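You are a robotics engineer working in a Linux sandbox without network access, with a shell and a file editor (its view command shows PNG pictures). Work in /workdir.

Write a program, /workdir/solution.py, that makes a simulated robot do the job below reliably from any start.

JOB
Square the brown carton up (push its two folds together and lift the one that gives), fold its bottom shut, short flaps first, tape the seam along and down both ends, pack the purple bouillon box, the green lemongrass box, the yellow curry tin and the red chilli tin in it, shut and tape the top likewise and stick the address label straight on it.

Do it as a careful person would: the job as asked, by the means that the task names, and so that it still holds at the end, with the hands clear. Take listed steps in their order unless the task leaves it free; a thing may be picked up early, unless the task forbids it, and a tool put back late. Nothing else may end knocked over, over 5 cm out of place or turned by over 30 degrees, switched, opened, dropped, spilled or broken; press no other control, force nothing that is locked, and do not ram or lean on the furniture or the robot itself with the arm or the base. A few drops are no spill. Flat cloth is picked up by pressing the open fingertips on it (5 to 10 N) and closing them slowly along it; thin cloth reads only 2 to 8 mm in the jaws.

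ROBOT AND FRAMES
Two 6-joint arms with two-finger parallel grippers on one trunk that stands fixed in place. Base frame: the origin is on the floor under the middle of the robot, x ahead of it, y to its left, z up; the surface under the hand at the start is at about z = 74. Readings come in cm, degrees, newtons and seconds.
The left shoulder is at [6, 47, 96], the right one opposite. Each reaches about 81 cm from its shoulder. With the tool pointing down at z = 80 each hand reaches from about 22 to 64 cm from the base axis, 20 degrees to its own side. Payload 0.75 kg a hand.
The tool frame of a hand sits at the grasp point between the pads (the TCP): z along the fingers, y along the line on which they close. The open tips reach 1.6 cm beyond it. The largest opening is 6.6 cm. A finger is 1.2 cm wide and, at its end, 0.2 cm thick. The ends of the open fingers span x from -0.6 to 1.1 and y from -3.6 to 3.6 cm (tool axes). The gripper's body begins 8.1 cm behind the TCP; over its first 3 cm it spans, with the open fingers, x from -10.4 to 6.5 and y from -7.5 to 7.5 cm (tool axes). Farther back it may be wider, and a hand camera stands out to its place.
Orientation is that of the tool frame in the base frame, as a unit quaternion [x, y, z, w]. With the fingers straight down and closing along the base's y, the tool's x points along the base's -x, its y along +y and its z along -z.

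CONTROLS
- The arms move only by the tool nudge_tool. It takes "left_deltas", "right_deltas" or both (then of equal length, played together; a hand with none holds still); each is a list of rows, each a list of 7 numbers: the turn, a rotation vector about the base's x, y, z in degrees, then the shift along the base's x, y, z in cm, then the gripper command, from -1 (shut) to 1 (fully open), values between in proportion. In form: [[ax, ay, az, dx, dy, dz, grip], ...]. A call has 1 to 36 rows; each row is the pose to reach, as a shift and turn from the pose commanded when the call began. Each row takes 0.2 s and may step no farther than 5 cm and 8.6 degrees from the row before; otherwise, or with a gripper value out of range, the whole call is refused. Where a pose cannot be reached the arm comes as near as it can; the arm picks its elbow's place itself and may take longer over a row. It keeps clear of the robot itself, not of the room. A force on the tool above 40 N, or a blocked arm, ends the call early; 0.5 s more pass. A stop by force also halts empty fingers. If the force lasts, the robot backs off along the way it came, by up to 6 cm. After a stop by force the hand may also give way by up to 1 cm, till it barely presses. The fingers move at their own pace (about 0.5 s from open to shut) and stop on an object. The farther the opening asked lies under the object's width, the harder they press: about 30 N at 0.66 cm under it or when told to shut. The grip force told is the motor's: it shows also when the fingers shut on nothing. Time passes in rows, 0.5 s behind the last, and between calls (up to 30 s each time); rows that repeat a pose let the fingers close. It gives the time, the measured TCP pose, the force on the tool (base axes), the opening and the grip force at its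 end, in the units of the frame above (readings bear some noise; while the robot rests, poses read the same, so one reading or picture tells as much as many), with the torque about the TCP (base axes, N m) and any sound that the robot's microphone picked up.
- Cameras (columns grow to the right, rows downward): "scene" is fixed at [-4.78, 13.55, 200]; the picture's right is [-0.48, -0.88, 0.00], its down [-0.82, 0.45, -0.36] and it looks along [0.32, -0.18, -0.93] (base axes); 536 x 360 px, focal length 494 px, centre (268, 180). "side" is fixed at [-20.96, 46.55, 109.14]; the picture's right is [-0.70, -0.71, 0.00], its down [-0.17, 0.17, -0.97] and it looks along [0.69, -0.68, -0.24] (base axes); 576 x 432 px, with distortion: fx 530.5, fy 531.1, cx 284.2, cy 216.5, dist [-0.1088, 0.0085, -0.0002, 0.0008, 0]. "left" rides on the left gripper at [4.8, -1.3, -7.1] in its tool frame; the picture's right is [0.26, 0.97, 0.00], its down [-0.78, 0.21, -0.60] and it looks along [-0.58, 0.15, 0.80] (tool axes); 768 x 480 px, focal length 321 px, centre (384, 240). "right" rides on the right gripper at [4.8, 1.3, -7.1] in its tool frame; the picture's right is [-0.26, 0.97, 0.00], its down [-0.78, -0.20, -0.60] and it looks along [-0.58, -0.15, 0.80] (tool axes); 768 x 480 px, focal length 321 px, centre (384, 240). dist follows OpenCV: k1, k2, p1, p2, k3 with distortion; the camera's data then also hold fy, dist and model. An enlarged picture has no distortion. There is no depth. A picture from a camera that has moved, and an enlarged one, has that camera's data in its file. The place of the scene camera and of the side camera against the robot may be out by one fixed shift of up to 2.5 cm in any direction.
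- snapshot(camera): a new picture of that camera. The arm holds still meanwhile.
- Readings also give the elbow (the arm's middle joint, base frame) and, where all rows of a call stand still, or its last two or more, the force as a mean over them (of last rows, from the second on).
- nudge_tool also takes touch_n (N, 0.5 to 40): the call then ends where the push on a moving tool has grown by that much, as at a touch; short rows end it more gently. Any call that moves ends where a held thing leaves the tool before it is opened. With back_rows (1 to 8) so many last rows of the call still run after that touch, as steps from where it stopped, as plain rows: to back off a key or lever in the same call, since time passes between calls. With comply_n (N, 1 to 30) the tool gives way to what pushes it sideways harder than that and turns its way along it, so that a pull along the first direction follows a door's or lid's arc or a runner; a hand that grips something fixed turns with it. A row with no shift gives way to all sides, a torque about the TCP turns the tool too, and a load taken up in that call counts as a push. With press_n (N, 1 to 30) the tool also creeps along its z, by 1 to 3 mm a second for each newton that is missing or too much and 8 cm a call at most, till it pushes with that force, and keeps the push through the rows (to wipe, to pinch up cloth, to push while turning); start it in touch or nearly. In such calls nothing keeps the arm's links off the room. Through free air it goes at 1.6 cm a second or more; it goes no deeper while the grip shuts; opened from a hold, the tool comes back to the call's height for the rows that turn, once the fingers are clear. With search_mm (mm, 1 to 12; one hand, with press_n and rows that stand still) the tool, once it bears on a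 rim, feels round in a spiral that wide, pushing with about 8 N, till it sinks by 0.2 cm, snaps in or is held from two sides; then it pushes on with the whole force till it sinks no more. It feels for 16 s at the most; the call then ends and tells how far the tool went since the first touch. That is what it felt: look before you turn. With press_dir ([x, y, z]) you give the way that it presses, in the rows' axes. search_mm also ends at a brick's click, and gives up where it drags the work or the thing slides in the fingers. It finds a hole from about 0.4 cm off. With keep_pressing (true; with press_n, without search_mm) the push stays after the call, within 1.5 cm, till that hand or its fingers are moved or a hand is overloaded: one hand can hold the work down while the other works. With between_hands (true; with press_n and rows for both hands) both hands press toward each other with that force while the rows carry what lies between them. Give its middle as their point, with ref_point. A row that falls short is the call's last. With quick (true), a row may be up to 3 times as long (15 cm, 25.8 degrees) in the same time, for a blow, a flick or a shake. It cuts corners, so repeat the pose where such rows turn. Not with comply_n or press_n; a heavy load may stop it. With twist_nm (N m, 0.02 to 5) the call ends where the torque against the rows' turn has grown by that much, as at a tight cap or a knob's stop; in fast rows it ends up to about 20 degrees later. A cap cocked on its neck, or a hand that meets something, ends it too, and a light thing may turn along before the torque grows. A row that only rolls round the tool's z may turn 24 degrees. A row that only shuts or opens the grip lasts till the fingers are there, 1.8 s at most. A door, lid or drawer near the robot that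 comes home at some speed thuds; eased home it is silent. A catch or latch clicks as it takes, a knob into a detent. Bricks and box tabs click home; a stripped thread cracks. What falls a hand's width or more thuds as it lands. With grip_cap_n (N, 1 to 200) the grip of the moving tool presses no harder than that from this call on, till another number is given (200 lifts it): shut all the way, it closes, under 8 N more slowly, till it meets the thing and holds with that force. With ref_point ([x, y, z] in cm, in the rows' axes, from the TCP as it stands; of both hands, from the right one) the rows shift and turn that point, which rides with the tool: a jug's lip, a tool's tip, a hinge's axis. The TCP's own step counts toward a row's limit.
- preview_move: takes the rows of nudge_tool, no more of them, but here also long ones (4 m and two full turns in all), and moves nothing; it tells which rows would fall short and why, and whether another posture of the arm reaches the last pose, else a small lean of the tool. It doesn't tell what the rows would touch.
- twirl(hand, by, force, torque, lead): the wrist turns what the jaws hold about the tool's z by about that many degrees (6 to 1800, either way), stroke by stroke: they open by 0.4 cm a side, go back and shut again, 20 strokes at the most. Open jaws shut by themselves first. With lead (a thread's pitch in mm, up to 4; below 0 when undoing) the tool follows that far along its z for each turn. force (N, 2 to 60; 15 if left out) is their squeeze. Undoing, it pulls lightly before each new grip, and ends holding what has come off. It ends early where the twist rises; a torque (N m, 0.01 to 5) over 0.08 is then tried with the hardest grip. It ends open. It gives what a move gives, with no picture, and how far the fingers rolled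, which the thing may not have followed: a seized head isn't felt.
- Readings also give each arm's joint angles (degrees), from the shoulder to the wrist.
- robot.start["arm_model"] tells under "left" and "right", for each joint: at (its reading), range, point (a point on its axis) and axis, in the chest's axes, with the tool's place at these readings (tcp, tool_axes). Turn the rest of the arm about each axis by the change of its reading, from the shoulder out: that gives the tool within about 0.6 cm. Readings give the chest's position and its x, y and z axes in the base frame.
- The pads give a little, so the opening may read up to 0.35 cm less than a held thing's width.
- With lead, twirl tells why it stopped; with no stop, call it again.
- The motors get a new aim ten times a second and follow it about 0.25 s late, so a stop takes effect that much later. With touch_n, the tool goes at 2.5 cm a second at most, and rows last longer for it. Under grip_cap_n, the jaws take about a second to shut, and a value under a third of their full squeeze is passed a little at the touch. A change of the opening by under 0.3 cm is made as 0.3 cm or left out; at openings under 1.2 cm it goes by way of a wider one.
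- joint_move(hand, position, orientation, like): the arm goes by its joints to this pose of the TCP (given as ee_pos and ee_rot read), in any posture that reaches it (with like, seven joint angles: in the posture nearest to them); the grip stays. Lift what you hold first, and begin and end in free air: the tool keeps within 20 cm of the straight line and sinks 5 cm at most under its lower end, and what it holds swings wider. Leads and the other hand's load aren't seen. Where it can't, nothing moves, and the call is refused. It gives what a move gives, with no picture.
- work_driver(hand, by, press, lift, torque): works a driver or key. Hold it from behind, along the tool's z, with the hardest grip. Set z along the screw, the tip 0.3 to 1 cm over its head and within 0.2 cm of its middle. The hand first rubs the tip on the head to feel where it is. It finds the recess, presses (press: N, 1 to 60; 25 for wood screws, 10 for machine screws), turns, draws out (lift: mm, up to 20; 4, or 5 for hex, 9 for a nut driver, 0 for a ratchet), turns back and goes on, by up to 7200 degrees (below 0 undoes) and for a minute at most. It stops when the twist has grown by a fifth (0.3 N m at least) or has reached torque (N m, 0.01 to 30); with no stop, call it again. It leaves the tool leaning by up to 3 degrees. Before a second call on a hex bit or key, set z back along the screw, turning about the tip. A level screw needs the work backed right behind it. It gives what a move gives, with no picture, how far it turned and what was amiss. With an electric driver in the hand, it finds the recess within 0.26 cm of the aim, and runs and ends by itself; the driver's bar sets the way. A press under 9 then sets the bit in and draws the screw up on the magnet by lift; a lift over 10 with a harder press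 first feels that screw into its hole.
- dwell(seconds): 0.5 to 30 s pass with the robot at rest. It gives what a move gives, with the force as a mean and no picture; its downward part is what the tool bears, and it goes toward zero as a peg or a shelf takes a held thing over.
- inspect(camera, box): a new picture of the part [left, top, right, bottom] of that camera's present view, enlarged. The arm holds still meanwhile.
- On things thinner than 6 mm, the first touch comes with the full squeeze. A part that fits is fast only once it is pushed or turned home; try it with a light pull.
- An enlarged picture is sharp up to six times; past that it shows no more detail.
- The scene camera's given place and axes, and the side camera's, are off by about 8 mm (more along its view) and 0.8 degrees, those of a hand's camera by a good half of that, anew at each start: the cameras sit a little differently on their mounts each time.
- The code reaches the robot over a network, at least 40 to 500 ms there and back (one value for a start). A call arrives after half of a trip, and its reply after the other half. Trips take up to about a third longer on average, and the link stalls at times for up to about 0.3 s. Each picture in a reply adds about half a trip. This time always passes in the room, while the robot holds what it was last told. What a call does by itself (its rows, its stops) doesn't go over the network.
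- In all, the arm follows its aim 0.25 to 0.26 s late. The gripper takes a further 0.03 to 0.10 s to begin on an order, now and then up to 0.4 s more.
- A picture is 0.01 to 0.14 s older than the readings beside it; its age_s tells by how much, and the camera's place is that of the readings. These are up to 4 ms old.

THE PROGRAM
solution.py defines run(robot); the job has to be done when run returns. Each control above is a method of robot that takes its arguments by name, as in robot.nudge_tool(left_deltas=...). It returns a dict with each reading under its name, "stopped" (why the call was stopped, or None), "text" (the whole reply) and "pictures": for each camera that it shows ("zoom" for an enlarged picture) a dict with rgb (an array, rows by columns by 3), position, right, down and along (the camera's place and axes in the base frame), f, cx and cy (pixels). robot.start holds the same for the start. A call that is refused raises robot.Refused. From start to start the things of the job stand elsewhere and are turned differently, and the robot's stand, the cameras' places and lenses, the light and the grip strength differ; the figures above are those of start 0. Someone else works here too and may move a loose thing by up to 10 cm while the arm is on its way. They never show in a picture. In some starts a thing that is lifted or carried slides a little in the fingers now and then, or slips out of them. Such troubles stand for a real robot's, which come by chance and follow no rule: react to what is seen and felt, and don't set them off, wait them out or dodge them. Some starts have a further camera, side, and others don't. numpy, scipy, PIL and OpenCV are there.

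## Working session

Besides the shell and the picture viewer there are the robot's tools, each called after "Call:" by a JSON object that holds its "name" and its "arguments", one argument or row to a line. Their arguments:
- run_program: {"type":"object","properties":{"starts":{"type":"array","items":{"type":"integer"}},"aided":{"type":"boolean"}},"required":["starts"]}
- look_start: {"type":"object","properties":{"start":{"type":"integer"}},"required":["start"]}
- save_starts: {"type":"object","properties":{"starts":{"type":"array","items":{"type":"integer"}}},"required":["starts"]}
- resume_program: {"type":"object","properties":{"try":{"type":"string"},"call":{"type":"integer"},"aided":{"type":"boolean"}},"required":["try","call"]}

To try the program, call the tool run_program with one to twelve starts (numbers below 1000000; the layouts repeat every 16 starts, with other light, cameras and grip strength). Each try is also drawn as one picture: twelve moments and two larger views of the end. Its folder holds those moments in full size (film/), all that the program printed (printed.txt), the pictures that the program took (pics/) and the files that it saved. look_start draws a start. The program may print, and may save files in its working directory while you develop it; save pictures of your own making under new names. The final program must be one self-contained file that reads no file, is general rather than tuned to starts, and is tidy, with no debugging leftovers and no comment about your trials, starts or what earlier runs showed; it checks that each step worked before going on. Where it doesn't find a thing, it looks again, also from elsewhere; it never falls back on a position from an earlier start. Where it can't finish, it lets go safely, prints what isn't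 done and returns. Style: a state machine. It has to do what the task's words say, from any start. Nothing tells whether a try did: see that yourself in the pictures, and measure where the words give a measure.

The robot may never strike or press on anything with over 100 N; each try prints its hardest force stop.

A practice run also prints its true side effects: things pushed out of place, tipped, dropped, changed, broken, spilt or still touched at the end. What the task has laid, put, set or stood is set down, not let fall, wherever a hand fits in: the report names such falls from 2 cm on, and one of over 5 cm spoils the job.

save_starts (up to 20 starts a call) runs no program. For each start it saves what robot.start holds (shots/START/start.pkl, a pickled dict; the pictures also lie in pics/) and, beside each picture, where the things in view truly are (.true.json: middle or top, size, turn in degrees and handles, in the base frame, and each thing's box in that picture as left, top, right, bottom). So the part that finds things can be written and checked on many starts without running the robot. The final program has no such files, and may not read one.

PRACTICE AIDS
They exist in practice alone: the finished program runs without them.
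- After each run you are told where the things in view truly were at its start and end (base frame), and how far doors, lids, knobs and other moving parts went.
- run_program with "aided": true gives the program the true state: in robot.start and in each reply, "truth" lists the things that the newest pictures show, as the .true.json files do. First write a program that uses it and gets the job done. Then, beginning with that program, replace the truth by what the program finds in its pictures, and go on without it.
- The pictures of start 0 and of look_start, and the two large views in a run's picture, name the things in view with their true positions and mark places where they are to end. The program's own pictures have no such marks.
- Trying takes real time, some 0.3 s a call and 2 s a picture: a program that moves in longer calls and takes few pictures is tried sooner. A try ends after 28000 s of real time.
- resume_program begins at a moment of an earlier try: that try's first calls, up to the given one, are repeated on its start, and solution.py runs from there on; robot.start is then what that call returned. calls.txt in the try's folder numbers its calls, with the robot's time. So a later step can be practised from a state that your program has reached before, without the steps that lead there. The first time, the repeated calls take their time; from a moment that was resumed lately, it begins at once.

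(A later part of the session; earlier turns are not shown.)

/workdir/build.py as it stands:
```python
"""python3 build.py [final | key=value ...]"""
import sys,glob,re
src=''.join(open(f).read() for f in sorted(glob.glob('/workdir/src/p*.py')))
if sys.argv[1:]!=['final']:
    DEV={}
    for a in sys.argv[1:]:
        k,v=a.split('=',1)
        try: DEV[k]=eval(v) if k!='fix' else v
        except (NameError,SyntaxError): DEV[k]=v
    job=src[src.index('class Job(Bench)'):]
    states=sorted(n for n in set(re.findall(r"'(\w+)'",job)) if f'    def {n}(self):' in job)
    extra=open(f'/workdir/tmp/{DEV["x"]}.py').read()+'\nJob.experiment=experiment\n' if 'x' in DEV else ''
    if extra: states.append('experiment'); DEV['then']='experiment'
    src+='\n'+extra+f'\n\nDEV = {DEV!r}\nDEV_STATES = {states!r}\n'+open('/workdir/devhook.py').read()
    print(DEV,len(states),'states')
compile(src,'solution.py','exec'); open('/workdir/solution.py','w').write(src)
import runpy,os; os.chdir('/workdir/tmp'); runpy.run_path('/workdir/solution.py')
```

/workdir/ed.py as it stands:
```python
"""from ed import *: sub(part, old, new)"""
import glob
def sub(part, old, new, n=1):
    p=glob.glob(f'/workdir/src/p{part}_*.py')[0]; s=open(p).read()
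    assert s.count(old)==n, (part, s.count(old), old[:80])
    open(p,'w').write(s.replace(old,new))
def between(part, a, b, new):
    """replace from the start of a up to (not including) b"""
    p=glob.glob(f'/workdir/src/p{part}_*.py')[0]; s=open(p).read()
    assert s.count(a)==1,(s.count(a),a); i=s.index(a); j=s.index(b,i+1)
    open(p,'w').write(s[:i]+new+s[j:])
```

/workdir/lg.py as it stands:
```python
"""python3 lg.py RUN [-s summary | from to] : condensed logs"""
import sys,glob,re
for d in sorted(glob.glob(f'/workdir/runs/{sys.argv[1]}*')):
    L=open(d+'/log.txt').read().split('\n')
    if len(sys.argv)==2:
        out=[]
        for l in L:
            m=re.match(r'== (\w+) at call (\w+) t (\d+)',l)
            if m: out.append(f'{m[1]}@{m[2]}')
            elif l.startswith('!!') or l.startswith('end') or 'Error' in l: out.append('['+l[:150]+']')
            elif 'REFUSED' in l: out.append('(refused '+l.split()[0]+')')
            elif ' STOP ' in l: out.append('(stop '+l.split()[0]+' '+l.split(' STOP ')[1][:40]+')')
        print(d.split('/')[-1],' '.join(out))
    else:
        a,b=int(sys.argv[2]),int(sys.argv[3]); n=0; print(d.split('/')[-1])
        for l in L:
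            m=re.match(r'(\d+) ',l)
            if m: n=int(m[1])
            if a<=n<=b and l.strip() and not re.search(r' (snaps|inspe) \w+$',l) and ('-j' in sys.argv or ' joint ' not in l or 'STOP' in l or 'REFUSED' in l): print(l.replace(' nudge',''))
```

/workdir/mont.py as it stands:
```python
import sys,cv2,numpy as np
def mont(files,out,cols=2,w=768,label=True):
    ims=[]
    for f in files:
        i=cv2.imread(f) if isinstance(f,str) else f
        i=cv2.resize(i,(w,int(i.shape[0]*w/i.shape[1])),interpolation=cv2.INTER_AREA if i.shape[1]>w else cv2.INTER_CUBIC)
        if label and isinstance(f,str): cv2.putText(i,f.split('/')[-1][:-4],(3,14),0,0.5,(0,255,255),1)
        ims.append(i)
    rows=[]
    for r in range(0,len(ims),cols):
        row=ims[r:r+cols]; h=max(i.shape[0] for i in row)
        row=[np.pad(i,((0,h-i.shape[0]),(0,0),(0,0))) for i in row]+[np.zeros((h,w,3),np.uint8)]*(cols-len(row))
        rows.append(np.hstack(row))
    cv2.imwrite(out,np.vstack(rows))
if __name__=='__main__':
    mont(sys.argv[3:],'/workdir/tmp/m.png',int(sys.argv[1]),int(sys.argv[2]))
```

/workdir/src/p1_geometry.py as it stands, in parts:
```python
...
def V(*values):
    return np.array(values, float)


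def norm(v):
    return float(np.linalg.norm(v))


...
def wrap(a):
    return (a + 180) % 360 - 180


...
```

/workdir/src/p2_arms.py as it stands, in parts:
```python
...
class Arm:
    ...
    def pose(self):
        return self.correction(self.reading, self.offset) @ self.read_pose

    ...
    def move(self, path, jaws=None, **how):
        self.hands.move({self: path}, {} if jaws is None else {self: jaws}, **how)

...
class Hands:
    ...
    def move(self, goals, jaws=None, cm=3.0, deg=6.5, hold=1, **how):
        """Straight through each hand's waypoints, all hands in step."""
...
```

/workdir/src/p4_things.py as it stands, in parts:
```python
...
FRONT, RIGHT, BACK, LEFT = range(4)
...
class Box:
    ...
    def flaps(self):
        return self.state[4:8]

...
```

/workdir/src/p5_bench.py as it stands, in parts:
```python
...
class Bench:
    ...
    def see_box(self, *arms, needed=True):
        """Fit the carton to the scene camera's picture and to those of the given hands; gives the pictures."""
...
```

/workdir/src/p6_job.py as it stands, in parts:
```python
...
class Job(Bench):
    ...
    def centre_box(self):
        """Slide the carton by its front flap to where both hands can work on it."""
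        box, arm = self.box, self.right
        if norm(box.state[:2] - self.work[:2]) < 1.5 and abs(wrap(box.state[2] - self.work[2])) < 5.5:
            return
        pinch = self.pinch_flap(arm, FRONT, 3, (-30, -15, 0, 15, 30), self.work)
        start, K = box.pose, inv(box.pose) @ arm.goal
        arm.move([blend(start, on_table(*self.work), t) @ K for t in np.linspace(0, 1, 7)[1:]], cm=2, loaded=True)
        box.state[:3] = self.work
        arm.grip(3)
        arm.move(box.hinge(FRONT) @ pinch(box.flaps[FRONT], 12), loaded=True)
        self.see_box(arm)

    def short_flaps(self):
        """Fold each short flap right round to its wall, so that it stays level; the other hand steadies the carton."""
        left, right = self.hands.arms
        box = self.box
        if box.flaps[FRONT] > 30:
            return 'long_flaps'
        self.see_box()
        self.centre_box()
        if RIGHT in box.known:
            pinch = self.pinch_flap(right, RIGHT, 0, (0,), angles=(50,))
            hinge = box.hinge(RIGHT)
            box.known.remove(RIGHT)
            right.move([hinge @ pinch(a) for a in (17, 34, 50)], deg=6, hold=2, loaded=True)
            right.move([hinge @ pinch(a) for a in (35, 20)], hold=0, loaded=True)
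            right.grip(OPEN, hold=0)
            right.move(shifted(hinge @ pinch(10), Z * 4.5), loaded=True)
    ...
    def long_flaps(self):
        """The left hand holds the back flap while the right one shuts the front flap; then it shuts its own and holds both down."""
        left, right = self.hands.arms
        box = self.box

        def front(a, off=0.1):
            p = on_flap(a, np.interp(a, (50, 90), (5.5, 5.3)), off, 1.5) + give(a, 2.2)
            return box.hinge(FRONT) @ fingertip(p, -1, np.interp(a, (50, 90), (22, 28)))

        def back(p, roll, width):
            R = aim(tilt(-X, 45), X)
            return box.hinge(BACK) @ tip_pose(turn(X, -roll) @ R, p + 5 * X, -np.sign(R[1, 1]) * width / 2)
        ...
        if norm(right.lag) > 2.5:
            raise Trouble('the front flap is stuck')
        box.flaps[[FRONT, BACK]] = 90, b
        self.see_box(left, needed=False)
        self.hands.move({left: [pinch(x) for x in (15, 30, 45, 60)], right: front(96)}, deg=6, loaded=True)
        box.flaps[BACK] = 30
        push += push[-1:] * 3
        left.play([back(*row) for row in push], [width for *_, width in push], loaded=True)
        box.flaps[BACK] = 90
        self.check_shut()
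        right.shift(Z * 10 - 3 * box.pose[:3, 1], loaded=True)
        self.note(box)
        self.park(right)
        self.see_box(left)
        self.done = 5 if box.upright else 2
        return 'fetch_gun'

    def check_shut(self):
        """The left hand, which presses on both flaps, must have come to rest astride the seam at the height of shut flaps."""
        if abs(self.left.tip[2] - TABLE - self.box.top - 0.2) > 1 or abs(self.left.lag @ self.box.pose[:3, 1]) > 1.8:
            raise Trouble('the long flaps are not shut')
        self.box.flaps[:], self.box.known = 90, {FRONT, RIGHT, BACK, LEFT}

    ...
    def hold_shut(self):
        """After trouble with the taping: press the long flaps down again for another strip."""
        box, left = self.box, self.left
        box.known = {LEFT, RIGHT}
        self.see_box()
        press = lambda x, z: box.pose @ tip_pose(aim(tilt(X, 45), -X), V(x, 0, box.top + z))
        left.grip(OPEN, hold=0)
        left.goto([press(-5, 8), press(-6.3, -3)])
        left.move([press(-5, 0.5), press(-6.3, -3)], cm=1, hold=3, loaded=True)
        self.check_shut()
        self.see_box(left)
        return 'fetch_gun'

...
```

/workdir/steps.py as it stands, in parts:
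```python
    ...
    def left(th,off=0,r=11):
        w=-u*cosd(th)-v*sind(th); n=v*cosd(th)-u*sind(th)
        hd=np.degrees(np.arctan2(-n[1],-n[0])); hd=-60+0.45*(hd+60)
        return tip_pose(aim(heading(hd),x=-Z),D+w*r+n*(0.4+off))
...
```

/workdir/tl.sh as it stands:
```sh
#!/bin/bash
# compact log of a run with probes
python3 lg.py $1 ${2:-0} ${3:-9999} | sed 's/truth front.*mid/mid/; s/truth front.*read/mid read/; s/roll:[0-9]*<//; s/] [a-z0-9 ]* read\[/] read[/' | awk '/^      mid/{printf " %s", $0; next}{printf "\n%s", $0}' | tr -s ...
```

View /workdir/tmp/m.png

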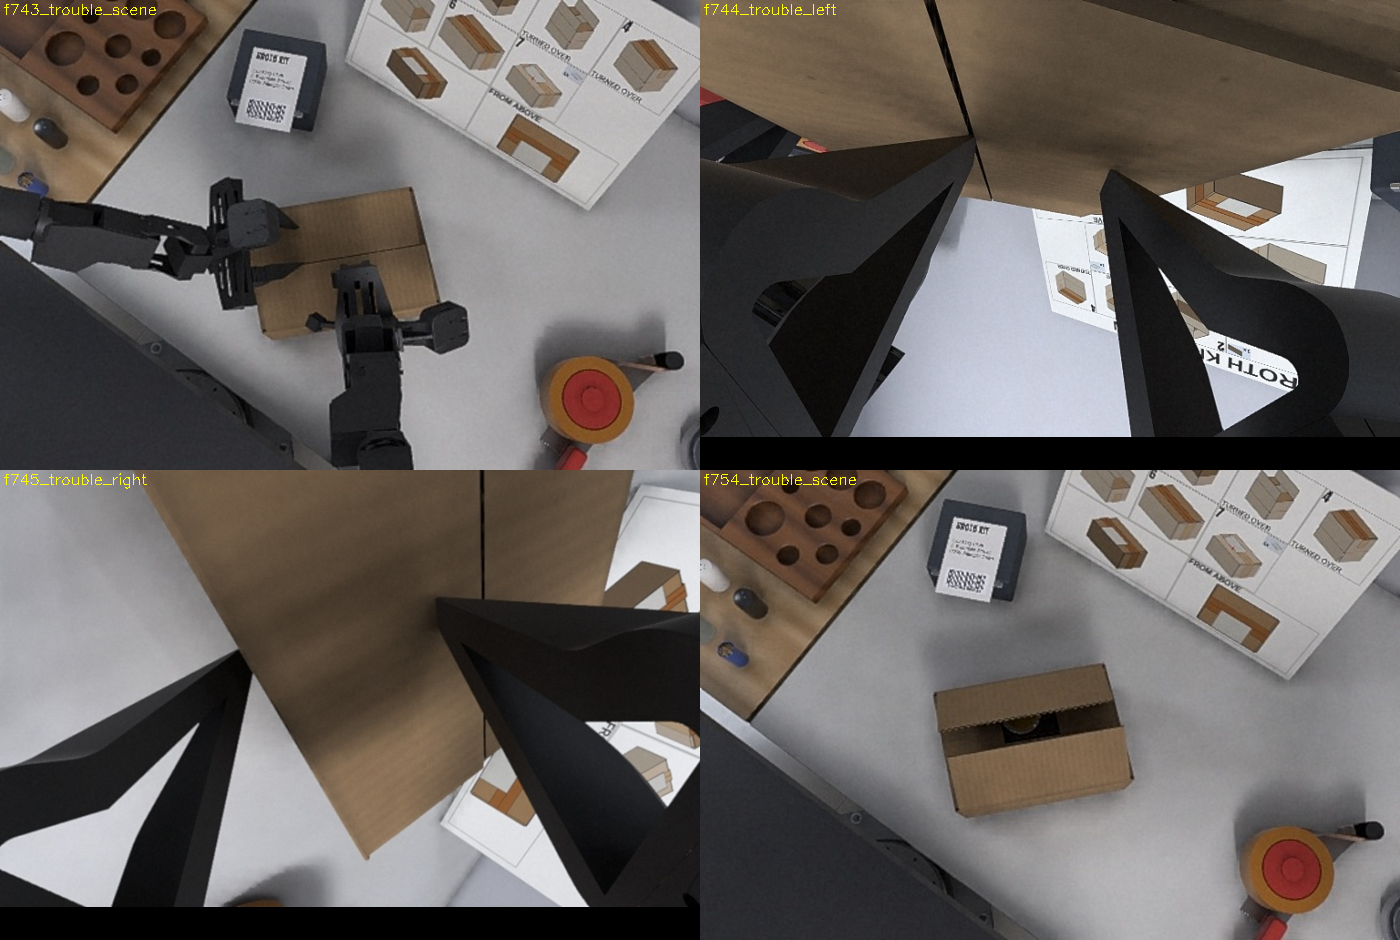

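```bash
cd /workdir && python3 - <<'EOF'
from ed import *
sub(6,'''        box.flaps[BACK] = 90
        self.check_shut()
''','''        box.flaps[BACK] = 90
        if left.lag @ box.pose[:3, 1] < -0.7:
            left.move([back(V(0, 6, 2), 0, 4.5), back(*push[-1])], cm=1, hold=3, loaded=True)
        self.check_shut()
''')
sub(6,'''"""The left hand holds the back flap while the right one shuts the front flap; then it shuts its own and holds both down."""''',
'''"""The left hand holds the back flap while the right one shuts the front flap; then it shuts its own and holds both down.
        Should a finger catch in the seam, the hand is set on anew."""''')
sub(6,'''            return 'long_flaps'
        self.see_box()
        self.centre_box()''','''            return 'hold_shut' if box.flaps[BACK] > 50 else 'long_flaps'
        self.see_box()
        self.centre_box()''')
sub(6,'''        if norm(box.state[:2] - self.work[:2]) < 1.5 and abs(wrap(box.state[2] - self.work[2])) < 5.5:
            return''','''        if box.flaps[FRONT] > 30 or norm(box.state[:2] - self.work[:2]) < 1.5 and abs(wrap(box.state[2] - self.work[2])) < 5.5:
            return''')
sub(6,'''"""Slide the carton by its front flap to where both hands can work on it."""''','''"""Slide the carton by its front flap, if that is still open, to where both hands can work on it."""''')
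sub(6,'''abs(self.left.lag @ self.box.pose[:3, 1]) > 1.8''','''abs(self.left.lag @ self.box.pose[:3, 1]) > 1.5''')
sub(6,'''"""After trouble with the taping: press the long flaps down again for another strip."""''','''"""After trouble with the shutting or the taping: press the long flaps down again."""''')
EOF
grep -c REFUSED runs/116_start71/log.txt; grep -n "^ *72[0-4]\b" runs/116_start71/calls.txt | cut -c1-100; python3 build.py stop=check_tape troubles=1 shots=1 src=116_start71 call=722 state=long_flaps; cat tmp/mc1.txt | tr -s ' ' | grep -c . ; grep TROUBLE tmp/mc1.txt | tr -s ' '
```

```text
1
720:720 1054.4 s nudge_tool
721:721 1056.0 s nudge_tool
722:722 1056.2 s inspect
723:723 1056.4 s snapshot
724:724 1056.7 s snapshot
{'stop': 'check_tape', 'troubles': 1, 'shots': 1, 'src': '116_start71', 'call': 722, 'state': 'long_flaps'} 19 states
13
```

Call:
{"name": "resume_program", "arguments": {
  "try": "116_start71",
  "call": 721,
  "aided": true
}}

```text
start 71: the program ran to its end; ended at 1199 s after 79 calls; force stops 0; side effects: none; picture: runs/126_start71/film.png
truly, at the start (base frame, cm): purple bouillon box middle [26.9, -7.8, 75.6], turned 107.0 degrees; brown carton inside top [45.0, -16.4, 81.8], turned -107.0 degrees; green lemongrass box middle [26.4, 12.0, 75.7], turned -57.0 degrees; yellow curry tin middle [42.3, 2.2, 75.9], turned -106.0 degrees; red chilli tin middle [44.3, 13.0, 75.8], turned 22.0 degrees; address label middle [55.7, 8.0, 81.5], turned -66.0 degrees; brown carton front bottom flap middle [40.8, -15.1, 74.2], turned to 0.0 degrees (shut 90.0, open 0.0); brown carton left bottom flap middle [42.2, -11.9, 74.8], turned to 0.0 degrees (shut 90.0, open 0.0); brown carton back bottom flap middle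 [36.3, -29.4, 75.1], turned to 0.0 degrees (shut 90.0, open 0.0); blue toothpick holder middle [26.2, 28.5, 76.9], turned -90.0 degrees; brown carton right bottom flap middle [35.6, -32.9, 74.4], turned to -0.0 degrees (shut 90.0, open 0.0); black pepper shaker middle [33.4, 31.5, 76.8], turned -90.0 degrees; brown carton left wall middle [50.3, -14.4, 74.8], turned to 2.0 degrees (shut 90.0, open 0.0); label feeder middle [58.1, 9.0, 77.7], turned -66.0 degrees; brown carton back wall middle [44.8, -32.1, 75.1], turned to 178.0 degrees (shut 90.0, open 0.0); brown carton right wall middle [43.7, -35.5, 74.4], turned to 2.0 degrees (shut 90.0, open 0.0)
truly, at the end (base frame, cm): brown carton middle [46.7, -7.4, 79.2], turned -45.0 degrees; purple bouillon box middle [43.4, -11.1, 76.3], turned -45.0 degrees; brown carton inside top [41.3, -12.9, 74.8], turned -45.0 degrees; green lemongrass box middle [38.6, -15.2, 76.4], turned -44.0 degrees; yellow curry tin middle [43.4, -10.1, 79.8], turned 148.0 degrees; red chilli tin middle [38.8, -15.5, 79.9], turned 117.0 degrees; address label middle [55.7, 8.0, 81.5], turned -66.0 degrees; wooden leg middle [36.1, -79.4, 78.0], turned -90.0 degrees; wooden leg middle [36.1, -85.0, 78.0], turned -90.0 degrees; green dip pot middle [26.2, 52.2, 75.8], turned -90.0 degrees; snuffer lid middle [27.1, -85.4, 75.1], turned -90.0 degrees; steel drip dish middle [49.6, -68.5, 75.0], turned -90.0 degrees; red tape gun middle [42.0, -50.8, 76.9], turned -2.0 degrees; broth cup lid middle [33.4, 48.0, 75.4], turned -90.0 degrees; thumb nut middle [35.6, -90.7, 74.6], turned -90.0 degrees; black support ring middle [50.1, -84.5, 74.5], turned -90.0 degrees
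truly, parts that move: brown carton front bottom flap turns from 90 (shut) to 0 (open) degrees: 0 at the start, -0.1 to 90.3 on the way, 90 at the end; brown carton left bottom flap turns from 90 (shut) to 0 (open) degrees: 0 at the start, 0 to 152.9 on the way, 89.7 at the end; brown carton back bottom flap turns from 90 (shut) to 0 (open) degrees: 0 at the start, -28.3 to 90.5 on the way, 90 at the end; brown carton right bottom flap turns from 90 (shut) to 0 (open) degrees: -0 at the start, -0.1 to 157.5 on the way, 89.7 at the end; brown carton left wall turns from 90 (shut) to 0 (open) degrees: 2 at the start, 2 to 135 on the way, 87.5 at the end; brown carton back wall turns from 90 (shut) to 0 (open) degrees: 178 at the start, 45 to 178 on the way, 92.5 at the end; brown carton right wall turns from 90 (shut) to 0 (open) degrees: 2 at the start, 2 to 135 on the way, 87.5 at the end; brown carton left top flap turns from 90 (shut) to 0 (open) degrees: 0 at the start, 0 to 139.3 on the way, 90.3 at the end
```

```bash
cd /workdir && ./tl.sh 126_start71 740 750 170; grep '^!!\|^==' runs/126_start71/log.txt; cat tmp/mc1.txt | tr -s ' ' | grep -c . ; grep TROUBLE tmp/mc1.txt | tr -s ' '; grep '^!!\|^==\|STOP' runs/116_start79/log.txt | cut -c1-220 | tail -32
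```

```text
126_start71
740 1084s long_flaps:1647 R5 tip[36.5 -19.9 92.9] lag[0.3 -0 -0.3] a0 F[0 1 -5] w6.59
 fit 743_003 card share 0.80 n 395 x[41.7 -13.2 -45.9 93.3 90. 90. 90. 90. 90. 90. 90. 90. ] sd 0.04 mid[41.4 -13.6 79.2] b90 f90 l91 r95 sq87
== fetch_gun at call 741 t 1087 cpu 2
 fit 745_004 red share 0.92 n 67 x[42. -50.5 -1.9] sd 0.06 | tin [38.6, -15.8, 79.9] 116.0 t0
746 1089s fetch_gun:1681 R1 tip[33.1 -69.5 104.7] lag[-0 -0.1 -0.1] a0 F[1 -0 -1] w6.59
 fit 748_005 red share 0.99 n 99 x[42. -50.8 -1.8] sd 0.07 | tin [38.6, -15.8, 79.9] 116.0 t0 | gun [41.8, -50.9, 76.9] -2.0 t0
749 1095s fetch_gun:1684 R7 tip[37.2 -52.4 75.5] lag[0 0 -0.1] a0 F[2 -0 3] w6.59
750 1096s fetch_gun:1685 R2 tip[37.1 -52.4 75.4] lag[0 0 -0] a0 F[2 -0 6] w2.16

== long_flaps at call 722 t 0 cpu 1
== fetch_gun at call 741 t 1087 cpu 2
== hang_gun at call 752 t 1108 cpu 2
== tape at call 756 t 1112 cpu 2
== return_gun at call 791 t 1170 cpu 3
== check_tape at call 799 t 1198 cpu 3
129
55 L7 cpu 11 currL[42 2]>[43 4] TROUBLE no free place for the goods [[28, -7, 96], [32, 11, -39], [43, 4, 320], [44, 13, 26]]
61 L13 cpu 65 bouiL[36 -1]>[47 4] currL[44 -7]>[30 3] drag | TROUBLE no way to get at the purple bouillon box [[47, 5, 149], [33, 12, -44], [30, 3, 240], [53, 11, -63]]
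109 L13 cpu 55 bouiL[33 0]>[44 8] currL[46 -6]>[30 3] drag | TROUBLE no way to get at the purple bouillon box [[44, 7, 75], [33, 11, -47], [31, 3, 200], [53, 10, -47]]
117 L5 cpu 12 chilR[ 57 -13]>[36 4] drag | bouiL[39 13]>[27 2] TROUBLE no way to get at the purple bouillon box [[28, 1, 345], [26, 12, 120], [44, 6, -107], [36, 5, 239]]
== make_room at call 63 t 101 cpu 5
== make_room at call 89 t 125 cpu 6
== stand_up at call 89 t 125 cpu 6
== square at call 123 t 184 cpu 7
== short_flaps at call 141 t 233 cpu 7
== long_flaps at call 184 t 311 cpu 13
== fetch_gun at call 208 t 351 cpu 14
== hang_gun at call 219 t 375 cpu 15
== tape at call 223 t 380 cpu 15
== return_gun at call 261 t 447 cpu 16
== check_tape at call 269 t 477 cpu 16
== turn_over at call 282 t 494 cpu 17
== open_top at call 295 t 524 cpu 17
== pack at call 330 t 584 cpu 19
== pack at call 363 t 631 cpu 21
== pack at call 387 t 667 cpu 23
== pack at call 420 t 718 cpu 27
== pack at call 443 t 751 cpu 28
== pack at call 473 t 796 cpu 31
== pack at call 496 t 829 cpu 32
== short_flaps at call 524 t 871 cpu 34
== long_flaps at call 556 t 930 cpu 37
== fetch_gun at call 578 t 970 cpu 39
== hang_gun at call 589 t 994 cpu 39
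== tape at call 593 t 999 cpu 40
== return_gun at call 637 t 1074 cpu 41
640 1087s lay_gun:1803<return_gun:1814 nudge R36 tip[44.2 -46.2 115.1] lag[-0.2 0 0.3] a0 F[2 -1 2] w0.00 | heard: thud STOP stopped in row 36 (right hand): the held thing left the tool; the commanded pose is now the mea
!! return_gun: stopped in row 36 (right hand): the held thing left the tool; the commanded pose is now the measured one
== check_tape at call 646 t 1093 cpu 41
== stick_label at call 657 t 1110 cpu 42
== check_label at call 697 t 1182 cpu 43
!! The carton is packed, taped and labelled.
```

```bash
cd /workdir && grep -h "long_flaps:164" runs/126_start71/log.txt | tr -s ' ' | cut -c1-120; for r in 116_start79 105_start61; do grep -n "^== return_gun" -A7 runs/$r/log.txt | tr -s ' ' | cut -c1-190 | grep -v "^[0-9]*- *truth"; done; grep -l "lay_gun.*held thing" runs/*/log.txt; grep -h "held thing" runs/1[01]*/log.txt | grep -v "short_flaps" | tr -s ' ' | cut -c1-150
```

```text
739 1082s long_flaps:1642 nudge L15 tip[38.1 -10.6 85 ] lag[-0.4 1.5 -3.6] a4 F[1 -4 20] w4.51
740 1084s long_flaps:1647 nudge R5 tip[36.5 -19.9 92.9] lag[0.3 -0 -0.3] a0 F[0 1 -5] w6.59
741 1087s park:1033<long_flaps:1649 joint R0 tip[33.1 -69.5 104.6] q[-41 -24 120 3 49 2]
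356:== return_gun at call 261 t 447 cpu 16
357-262 449s park:1036<return_gun:1812 joint L0 tip[63.1 26.2 114.3] q[14 15 70 27 43 19]
358-263 451s park:1036<return_gun:1812 joint L0 tip[34 69.7 105.4] q[-39 -24 120 -0 48 -3]
359-264 459s lay_gun:1803<return_gun:1814 nudge R36 tip[43.9 -46.5 114.9] lag[0.1 -0 0.5] a1 F[10 0 2] w2.23
360-265 465s lay_gun:1803<return_gun:1814 nudge R26 tip[38.9 -50.5 98 ] lag[0.3 -0.1 0.4] a1 F[9 -1 -3] w2.23
361-266 470s lay_gun:1804<return_gun:1814 nudge R21 tip[35.1 -50.8 75.5] lag[0.2 -0.1 0.1] a1 F[-6 1 1] w2.18
362-267 472s lay_gun:1806<return_gun:1814 nudge R2 tip[35.1 -50.8 75.5] lag[0.2 -0.1 0.1] a1 F[1 -1 -0] w6.60
363-268 474s lay_gun:1807<return_gun:1814 nudge R5 tip[35.1 -50.8 86.7] lag[0.2 -0.1 -0.1] a0 F[1 -0 -6] w6.60
--
849:== return_gun at call 637 t 1074 cpu 41
850-638 1076s park:1036<return_gun:1812 joint L0 tip[64.1 24.7 104.3] q[11 24 73 44 45 9]
851-639 1078s park:1036<return_gun:1812 joint L0 tip[34 69.7 105.5] q[-39 -24 120 -0 48 -3]
852-640 1087s lay_gun:1803<return_gun:1814 nudge R36 tip[44.2 -46.2 115.1] lag[-0.2 0 0.3] a0 F[2 -1 2] w0.00 | heard: thud STOP stopped in row 36 (right hand): the held thing left the tool;
853- return_gun:1814 lay_gun:1803 move:327 move:442 play:423
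854-641 1087s inspe scene
855-642 1087s snaps left
856-643 1087s snaps right
624:== return_gun at call 446 t 808 cpu 36
625-447 811s park:1031<return_gun:1785 joint L0 tip[50.7 43.6 121.8] q[-8 -12 88 33 57 8]
626-448 812s park:1031<return_gun:1785 joint L0 tip[32.7 69.5 104.4] q[-39 -24 120 -2 51 -1]
627-449 821s lay_gun:1776<return_gun:1787 nudge R36 tip[43.8 -50.9 115.7] lag[0 -0.1 -0.3] a1 F[7 0 -0] w2.20
628-450 827s lay_gun:1776<return_gun:1787 nudge R25 tip[49.9 -61.1 98.3] lag[-0.1 -0 0.1] a0 F[0 -0 -1] w2.20
629-451 832s lay_gun:1777<return_gun:1787 nudge R22 tip[50 -61.2 75.7] lag[0 0.1 -0.1] a0 F[-8 2 1] w2.19
630-452 834s lay_gun:1779<return_gun:1787 nudge R2 tip[50.2 -61 75.7] lag[-0.2 -0.1 -0.1] a0 F[-7 2 2] w6.59
631-453 836s lay_gun:1780<return_gun:1787 nudge R5 tip[50.2 -60.9 86.6] lag[-0.2 -0.2 0 ] a0 F[0 0 -5] w6.59
runs/100_start40/log.txt
runs/116_start79/log.txt
325 524s lay_gun:1743<return_gun:1753 nudge R21 tip[46.2 -36 78.8] lag[-1.6 0.2 -3.2] a4 F[3 -1 1] w0.00 STOP stopped in row 21 (right hand): the held
!! return_gun: stopped in row 21 (right hand): the held thing left the tool; the commanded pose is now the measured one
524 904s set_down:1164<pack:1865 joint L0 tip[41.2 17.3 86 ] q[37 26 89 8 64 2] STOP stopped (left hand): the held thing left the tool; the commanded 
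!! pack: stopped (left hand): the held thing left the tool; the commanded pose is now the measured one
493 761s take:1171<pack:1901 nudge R4 tip[40 12.3 81.8] lag[-0 -0.2 -0.3] a0 F[4 8 -1] w0.00 STOP stopped in row 4 (right hand): the held thing left t
!! pack: stopped in row 4 (right hand): the held thing left the tool; the commanded pose is now the measured one
504 775s take:1171<pack:1898 nudge L4 tip[52.6 9.7 81.2] lag[0.1 0.1 0.3] a0 F[6 -3 1] w2.25 STOP stopped in row 4 (left hand): the held thing left th
!! pack: stopped in row 4 (left hand): the held thing left the tool; the commanded pose is now the measured one
546 786s take:1171<pack:1898 nudge L4 tip[42 4.5 80.7] lag[-0 -0.1 0.2] a0 F[2 -1 1] w2.21 STOP stopped in row 4 (left hand): the held thing left the 
!! pack: stopped in row 4 (left hand): the held thing left the tool; the commanded pose is now the measured one
485 891s fetch_gun:1677 nudge R36 tip[43.5 -52.5 115.8] lag[0.3 2.4 -0.4] a43 F[6 -1 5] w0.00 | heard: thud STOP stopped in row 31 (right hand): the h
!! fetch_gun: stopped in row 31 (right hand): the held thing left the tool; the commanded pose is now the measured one
443 692s take:1176<pack:1929 nudge R4 tip[27.2 2.4 80.7] lag[-0.1 -0.1 0.2] a0 F[1 2 -0] w2.18 STOP stopped in row 4 (right hand): the held thing left
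!! pack: stopped in row 4 (right hand): the held thing left the tool; the commanded pose is now the measured one
640 1087s lay_gun:1803<return_gun:1814 nudge R36 tip[44.2 -46.2 115.1] lag[-0.2 0 0.3] a0 F[2 -1 2] w0.00 | heard: thud STOP stopped in row 36 (right 
!! return_gun: stopped in row 36 (right hand): the held thing left the tool; the commanded pose is now the measured one
```

```bash
cd /workdir; ls runs/116_start79 | grep -v "^f[0-9]\|pkl" ; ls runs/116_start79/film; grep -h "return_gun:1814.*R36\|return_gun:.* R36" runs/116_*/log.txt runs/105_*/log.txt | tr -s ' ' | cut -d' ' -f3- | cut -c1-120
```

```text
calls.txt
film
film.png
log.txt
pics
printed.txt
solution.py
00_0s.png
01_43s.png
02_88s.png
03_134s.png
04_215s.png
05_337s.png
06_477s.png
07_586s.png
08_705s.png
09_830s.png
10_1026s.png
11_1183s.png
lay_gun:1803<return_gun:1814 nudge R36 tip[43.5 -51.5 115.6] lag[0.2 -0.1 -0.2] a0 F[-5 -0 -9] w2.18
lay_gun:1803<return_gun:1814 nudge R36 tip[43.8 -51.6 115 ] lag[-0.1 -0.2 0.4] a1 F[2 0 1] w2.18
lay_gun:1803<return_gun:1814 nudge R36 tip[43.9 -49 115 ] lag[-0 0 0.4] a1 F[-1 0 -8] w2.21
lay_gun:1803<return_gun:1814 nudge R36 tip[44.1 -48.7 115 ] lag[-0.2 -0.1 0.4] a0 F[4 0 0] w2.16
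lay_gun:1803<return_gun:1814 nudge R36 tip[43.8 -48.9 115.2] lag[0.1 -0 0.2] a0 F[2 -0 -4] w2.17
lay_gun:1803<return_gun:1814 nudge R36 tip[44.1 -49.2 115 ] lag[-0.1 0.1 0.4] a1 F[-2 1 -6] w2.17
lay_gun:1803<return_gun:1814 nudge R36 tip[43.9 -41.2 115.1] lag[-0.3 -0.1 0.3] a0 F[1 1 -2] w2.16
lay_gun:1803<return_gun:1814 nudge R36 tip[43.8 -41.5 114.8] lag[-0.2 -0.1 0.6] a1 F[3 1 -1] w2.18
lay_gun:1803<return_gun:1814 nudge R36 tip[44.1 -44.7 115.1] lag[-0.1 0 0.3] a1 F[-8 -0 -10] w2.18
lay_gun:1803<return_gun:1814 nudge R36 tip[44.1 -44.4 115.3] lag[-0.2 -0 0.1] a0 F[-2 -0 -5] w2.18
lay_gun:1803<return_gun:1814 nudge R36 tip[43.3 -41 115.3] lag[0.2 0 0.1] a0 F[-1 2 -9] w2.21
lay_gun:1803<return_gun:1814 nudge R36 tip[43.6 -40.7 114.9] lag[-0.1 -0.4 0.5] a1 F[-1 0 -4] w2.18
lay_gun:1803<return_gun:1814 nudge R36 tip[43.8 -47.4 115.2] lag[0.1 -0.1 0.2] a1 F[4 0 -2] w2.16
lay_gun:1803<return_gun:1814 nudge R36 tip[43.9 -47.9 115.1] lag[0.1 0 0.3] a1 F[10 -1 2] w2.16
lay_gun:1803<return_gun:1814 nudge R36 tip[43.9 -47.4 115.3] lag[0 -0.1 0.1] a1 F[-7 0 -9] w2.18
lay_gun:1803<return_gun:1814 nudge R36 tip[43.7 -51.2 115.4] lag[0 -0 0] a0 F[6 -0 -2] w2.18
lay_gun:1803<return_gun:1814 nudge R36 tip[43.9 -46.5 114.9] lag[0.1 -0 0.5] a1 F[10 0 2] w2.23
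lay_gun:1803<return_gun:1814 nudge R36 tip[44.2 -46.2 115.1] lag[-0.2 0 0.3] a0 F[2 -1 2] w0.00 | heard: thud STOP stopp
lay_gun:1776<return_gun:1787 nudge R36 tip[43.8 -51.7 114.7] lag[-0.1 0.1 0.7] a1 F[3 -0 -2] w2.18
lay_gun:1776<return_gun:1787 nudge R36 tip[43.8 -48.9 115.6] lag[0.1 -0 -0.2] a0 F[1 0 -5] w2.18
lay_gun:1776<return_gun:1787 nudge R36 tip[44.1 -49.4 115.2] lag[-0.2 0.1 0.2] a0 F[7 -1 2] w2.22
lay_gun:1776<return_gun:1787 nudge R36 tip[44 -48.7 115 ] lag[-0.1 -0.2 0.4] a1 F[12 -0 3] w2.18
lay_gun:1776<return_gun:1787 nudge R36 tip[43.5 -41.5 115.5] lag[0.1 0 -0.1] a0 F[10 2 3] w2.27
lay_gun:1776<return_gun:1787 nudge R36 tip[43.7 -41.5 115 ] lag[-0.1 -0.2 0.4] a1 F[-2 0 -5] w2.27
lay_gun:1776<return_gun:1787 nudge R36 tip[43.9 -43 114.9] lag[-0.2 -0 0.5] a1 F[-0 0 -3] w2.27
lay_gun:1776<return_gun:1787 nudge R36 tip[43.9 -43.2 115.1] lag[-0.1 -0.1 0.3] a1 F[-3 0 -8] w2.27
lay_gun:1776<return_gun:1787 nudge R36 tip[43.7 -43.8 115.4] lag[0.2 0 -0 ] a0 F[1 -0 -3] w2.24
lay_gun:1776<return_gun:1787 nudge R36 tip[43.8 -44 115.5] lag[0.1 -0.1 -0.1] a0 F[8 2 1] w2.27
lay_gun:1776<return_gun:1787 nudge R36 tip[43.6 -44.3 115.7] lag[0.3 0 -0.3] a0 F[1 0 -3] w2.27
lay_gun:1776<return_gun:1787 nudge R36 tip[43.6 -44.3 115.7] lag[0.3 -0.1 -0.3] a0 F[-2 1 -8] w2.24
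lay_gun:1776<return_gun:1787 nudge R36 tip[43.7 -44.1 115.5] lag[0.2 -0.1 -0.1] a0 F[-1 0 -7] w2.20
lay_gun:1776<return_gun:1787 nudge R36 tip[43.9 -44.2 115.1] lag[-0 0 0.3] a0 F[-0 0 -3] w2.20
lay_gun:1776<return_gun:1787 nudge R36 tip[44.1 -44.5 115.1] lag[-0.2 -0.2 0.3] a1 F[1 0 -3] w2.20
lay_gun:1776<return_gun:1787 nudge R36 tip[42.2 -36.3 115.6] lag[0.2 0.1 -0.2] a0 F[5 2 -2] w2.19
lay_gun:1776<return_gun:1787 nudge R36 tip[42.8 -36.3 115 ] lag[-0.3 -0.1 0.4] a1 F[-3 -1 -6] w2.22
lay_gun:1776<return_gun:1787 nudge R36 tip[44.1 -49.8 115 ] lag[-0.2 -0.1 0.4] a1 F[4 -1 -1] w2.18
lay_gun:1776<return_gun:1787 nudge R36 tip[43.9 -49.7 115.2] lag[-0 -0 0.2] a1 F[-3 -0 -6] w2.18
lay_gun:1776<return_gun:1787 nudge R36 tip[43.6 -41.9 114.9] lag[0.1 -0.2 0.5] a1 F[6 0 -2] w2.16
lay_gun:1776<return_gun:1787 nudge R36 tip[43.7 -41.1 115 ] lag[-0.1 -0.1 0.4] a1 F[2 1 -1] w2.16
lay_gun:1776<return_gun:1787 nudge R36 tip[43.8 -47.4 115.3] lag[0.1 -0.2 0.1] a1 F[2 0 -2] w2.18
lay_gun:1776<return_gun:1787 nudge R36 tip[44 -47.4 115.2] lag[-0 -0.2 0.2] a1 F[1 1 -4] w2.18
lay_gun:1776<return_gun:1787 nudge R36 tip[44.2 -47.2 115.2] lag[-0.2 -0 0.2] a1 F[-0 -0 -6] w2.18
lay_gun:1776<return_gun:1787 nudge R36 tip[44.2 -47.1 115 ] lag[-0.2 -0.1 0.4] a0 F[5 1 -2] w2.18
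lay_gun:1776<return_gun:1787 nudge R36 tip[43.8 -50.9 115.7] lag[0 -0.1 -0.3] a1 F[7 0 -0] w2.20
lay_gun:1776<return_gun:1787 nudge R36 tip[44.1 -46.4 115.3] lag[-0.1 0 0.1] a0 F[4 1 -3] w2.17
lay_gun:1776<return_gun:1787 nudge R36 tip[44.1 -46.9 115 ] lag[-0.2 0.1 0.4] a1 F[-7 0 -10] w2.17
```

```bash
cd /workdir; grep -l "held thing" runs/09[3-9]*/printed.txt runs/1*/printed.txt | xargs grep -H "held thing" | cut -c1-75; python3 mont.py 3 480 runs/116_start79/f641_trouble_scene.jpg runs/116_start79/film/11_1183s.png runs/116_start79/film/00_0s.png runs/116_start79/f643_trouble_right.jpg $(ls runs/105_start61/f*trouble_scene.jpg | head -1) $(ls runs/105_start61/film/11*)
```

```text
runs/093_start39/printed.txt:make_room: stopped in row 4 (left hand): the h
runs/093_start39/printed.txt:short_flaps: stopped in row 8 (left hand): the
runs/093_start39/printed.txt:short_flaps: stopped in row 6 (left hand): the
runs/093_start39/printed.txt:fetch_gun: stopped in row 4 (right hand): the 
runs/100_start40/printed.txt:return_gun: stopped in row 21 (right hand): th
runs/100_start46/printed.txt:pack: stopped (left hand): the held thing left
runs/105_start56/printed.txt:pack: stopped in row 4 (right hand): the held 
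runs/105_start59/printed.txt:pack: stopped in row 4 (left hand): the held t
runs/105_start60/printed.txt:pack: stopped in row 4 (left hand): the held t
runs/105_start61/printed.txt:fetch_gun: stopped in row 31 (right hand): the
runs/116_start64/printed.txt:pack: stopped in row 4 (right hand): the held 
runs/116_start79/printed.txt:return_gun: stopped in row 36 (right hand): th
```

View /workdir/tmp/m.png

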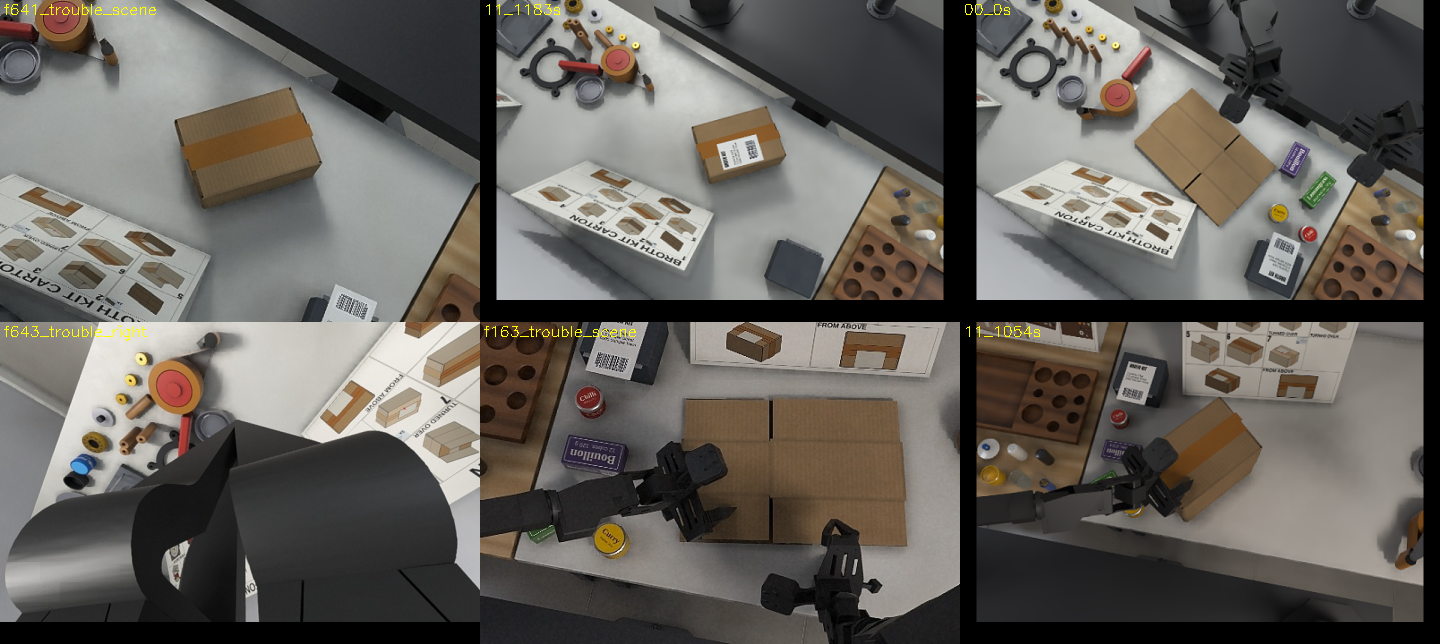

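```bash
cd /workdir && awk '/^== fetch_gun at call 578/,/^== return_gun at call 637/' runs/116_start79/log.txt | grep -v "truth\|inspe\|snaps" | tr -s ' ' | sed 's/nudge //; s/roll:[0-9]*<//; s/| heard:/|/' | awk '/fit/{print substr($0,1,150); next}{printf "%s %s %s; ", $1, $3, substr($0,index($0," w")+1,25)} END{print ""}' | fold -w 220; awk '/^== fetch_gun/,/^== hold_shut/' runs/105_start61/log.txt | grep -v "truth\|inspe\|snaps" | tr -s ' ' | cut -c1-170 | head -12
```

```text
== at == fetch_gun at call 578 ;  fit 582_118 red share 0.84 n 112 x[40.2 -48.6 4.4] sd 0.05 | tin [38.6, -17.0, 79.9] -118.0 t0
583 fetch_gun:1675 w6.54; 584 fetch_gun:1676 584 977s fetch_gun:1676 j;  fit 585_119 red share 0.98 n 94 x[40.1 -48.6 4.4] sd 0.07 | tin [38.6, -17.0, 79.9] -118.0 t0 | gun [40.3, -48.3, 76.9] 5.0 t0
586 fetch_gun:1678 w6.54; 587 fetch_gun:1679 w2.17; 588 fetch_gun:1685 w2.17; 589 fetch_gun:1685 w2.17; == at == hang_gun at call 589 t; 590 hang_gun:1694 w2.17;  fit 592_120 tape share 0.56 n 114 x[1. -0.5 0.7 -1.1 -2.4
 -0.2] sd 0.12 roll [58.5 -29.9 95.8] roller [54.3 -26.1 85.2] | gun [57.1, -28.3, 99.5] -7.
593 hang_gun:1705 w2.17;  fit 595_121 tape share 0.55 n 113 x[-0. -0.1 -0. -0.5 -0.2 0. ] sd 0.13 roll [58.2 -29.6 97.1] roller [53.9 -26.1 86.4] | gun [56.8, -27.9, 100.7] -4
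== at == tape at call 593 t 999; 596 tape:1765 w2.17 M[-1 -6 -3]; 597 tape:1766 w2.17 M[-16 10 9]; 598 tape:1766 w2.20 M[3 -78 6]; 599 tape:1766 w2.18 M[12 6 -8];  fit 601_122 tape share 0.37 n 83 x[0.1 0. 0.2 0.8 0.4 -0
.3] sd 0.16 roll [58.3 -29. 89.6] roller [52.8 -24.6 79.8] | gun [57.3, -27.6, 93.5] 152.0 t8
602 tape:1766 w2.18 M[2 -7 -1]; 603 tape:1766 w2.24 M[-8 -79 13] | rip; 604 tape:1766 w2.18 M[16 7 -7]; 605 tape:1766 w2.18 M[23 1 -10]; 606 tape:1766 w2.23 M[-12 -76 15] | rip; 607 tape:1766 w2.18 M[17 0 -11]; 608 tape:
1767 w2.18 M[-13 24 4];  fit 610_123 card share 0.77 n 288 x[41.2 -14.9 -40.8 92.6 90. 90. 90. 90. 90. 89.9 89.7 90. ] sd 0.06
 fit 612_124 tape share 0.46 n 93 x[0.1 0.1 -0.1 -0.2 -0.4 -0.1] sd 0.18 roll [52.5 -24.3 98.2] roller [48.5 -21.1 87.3] | gun [51.0, -22.6, 101.7] -4
613 tape:1770 w2.18 M[-13 13 0] | rip, ; 614 tape:1775 w6.59; 615 tape:1777 615 1032s tape:1777 joint; 616 tape:1778 w6.60 | rip;  fit 618_125 card share 0.73 n 243 x[41.1 -15. -41.1 92.4 90. 90. 90. 90. 90. 89.9 89.7 90
. ] sd 0.03
619 tape:1780 w2.17 M[24 9 6] | rip, ri; 620 tape:1781 w2.17 M[-5 54 14];  fit 622_126 tape share 0.29 n 32 x[0.2 -0. 0. -0.1 3.3 0. ] sd 0.34 roll [25.6 -2.2 96.6] roller [29.4 -6.4 86. ] | gun [22.3, 1.0, 97.6] -45.0 t
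88
623 tape:1783 w2.17 M[-4 32 -24]; 624 tape:1783 w2.20 M[-17 69 -30] | rip; 625 tape:1783 w2.20 M[14 30 3]; 626 tape:1783 w2.20 M[-3 26 -16]; 627 tape:1783 w2.27 M[-20 74 -33] | rip; 628 tape:1783 w2.27 M[13 38 20]; 629 t
ape:1783 w2.27 M[3 25 -14]; 630 tape:1783 w2.36 M[-5 61 -19] | snap; 631 tape:1783 w2.36 M[6 36 11]; 632 tape:1785 w2.36 M[4 31 -14]; 633 tape:1785 w2.36 M[2 27 -15]; 634 tape:1785 w2.36 M[11 39 -11]; 635 tape:1785 w2.36
 M[-8 33 -11] | snap; 636 tape:1789 w2.32 M[-4 48 15]; 637 tape:1790 w6.59; == at == return_gun at call 637; 
== fetch_gun at call 406 t 714 cpu 35
 fit 410_099 red share 0.80 n 109 x[54.3 -58.5 6.4] sd 0.05 | tin [52.9, 10.4, 75.8] -53.0 t0
411 718s fetch_gun:1667 nudge R1 tip[33 -69 104.9] lag[-0 -0.1 -0.1] a0 F[-2 1 -4] w6.59
412 722s fetch_gun:1668 joint R0 tip[49.2 -60.7 83.8] q[-18 28 91 -0 62 156]
 fit 413_100 red share 0.94 n 81 x[54.6 -58.7 6.8] sd 0.10 | tin [52.9, 10.4, 75.8] -53.0 t0 | gun [55.0, -58.8, 76.9] 7.0 t0
414 725s fetch_gun:1670 nudge R7 tip[50.5 -61.2 75.5] lag[-0.5 0.1 -0.1] a1 F[-2 1 2] w6.59
415 727s fetch_gun:1671 nudge R2 tip[50.5 -61.1 75.4] lag[-0.5 0 -0 ] a1 F[-3 0 2] w2.19
416 735s fetch_gun:1677 nudge R36 tip[44.1 -50 115.5] lag[-0.2 -0.2 -0.1] a0 F[8 0 -1] w2.19
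417 739s fetch_gun:1677 nudge R17 tip[54.2 -28.2 112.9] lag[-0 -0.3 0.2] a1 F[0 0 -0] w2.19
== hang_gun at call 417 t 739 cpu 35
418 742s hang_gun:1686 nudge R7 tip[56.5 -26.2 111.9] lag[0.1 -0.2 0.5] a1 F[-9 -2 -10] w2.19
 fit 420_101 tape share 0.59 n 114 x[0.7 -0.8 0.2 -1.5 -2.4 0.8] sd 0.13 roll [58.1 -29.7 104.1] roller [54. -25.6 93.5] | gun [57.4, -29.0, 107.9] -7.0 t92
```

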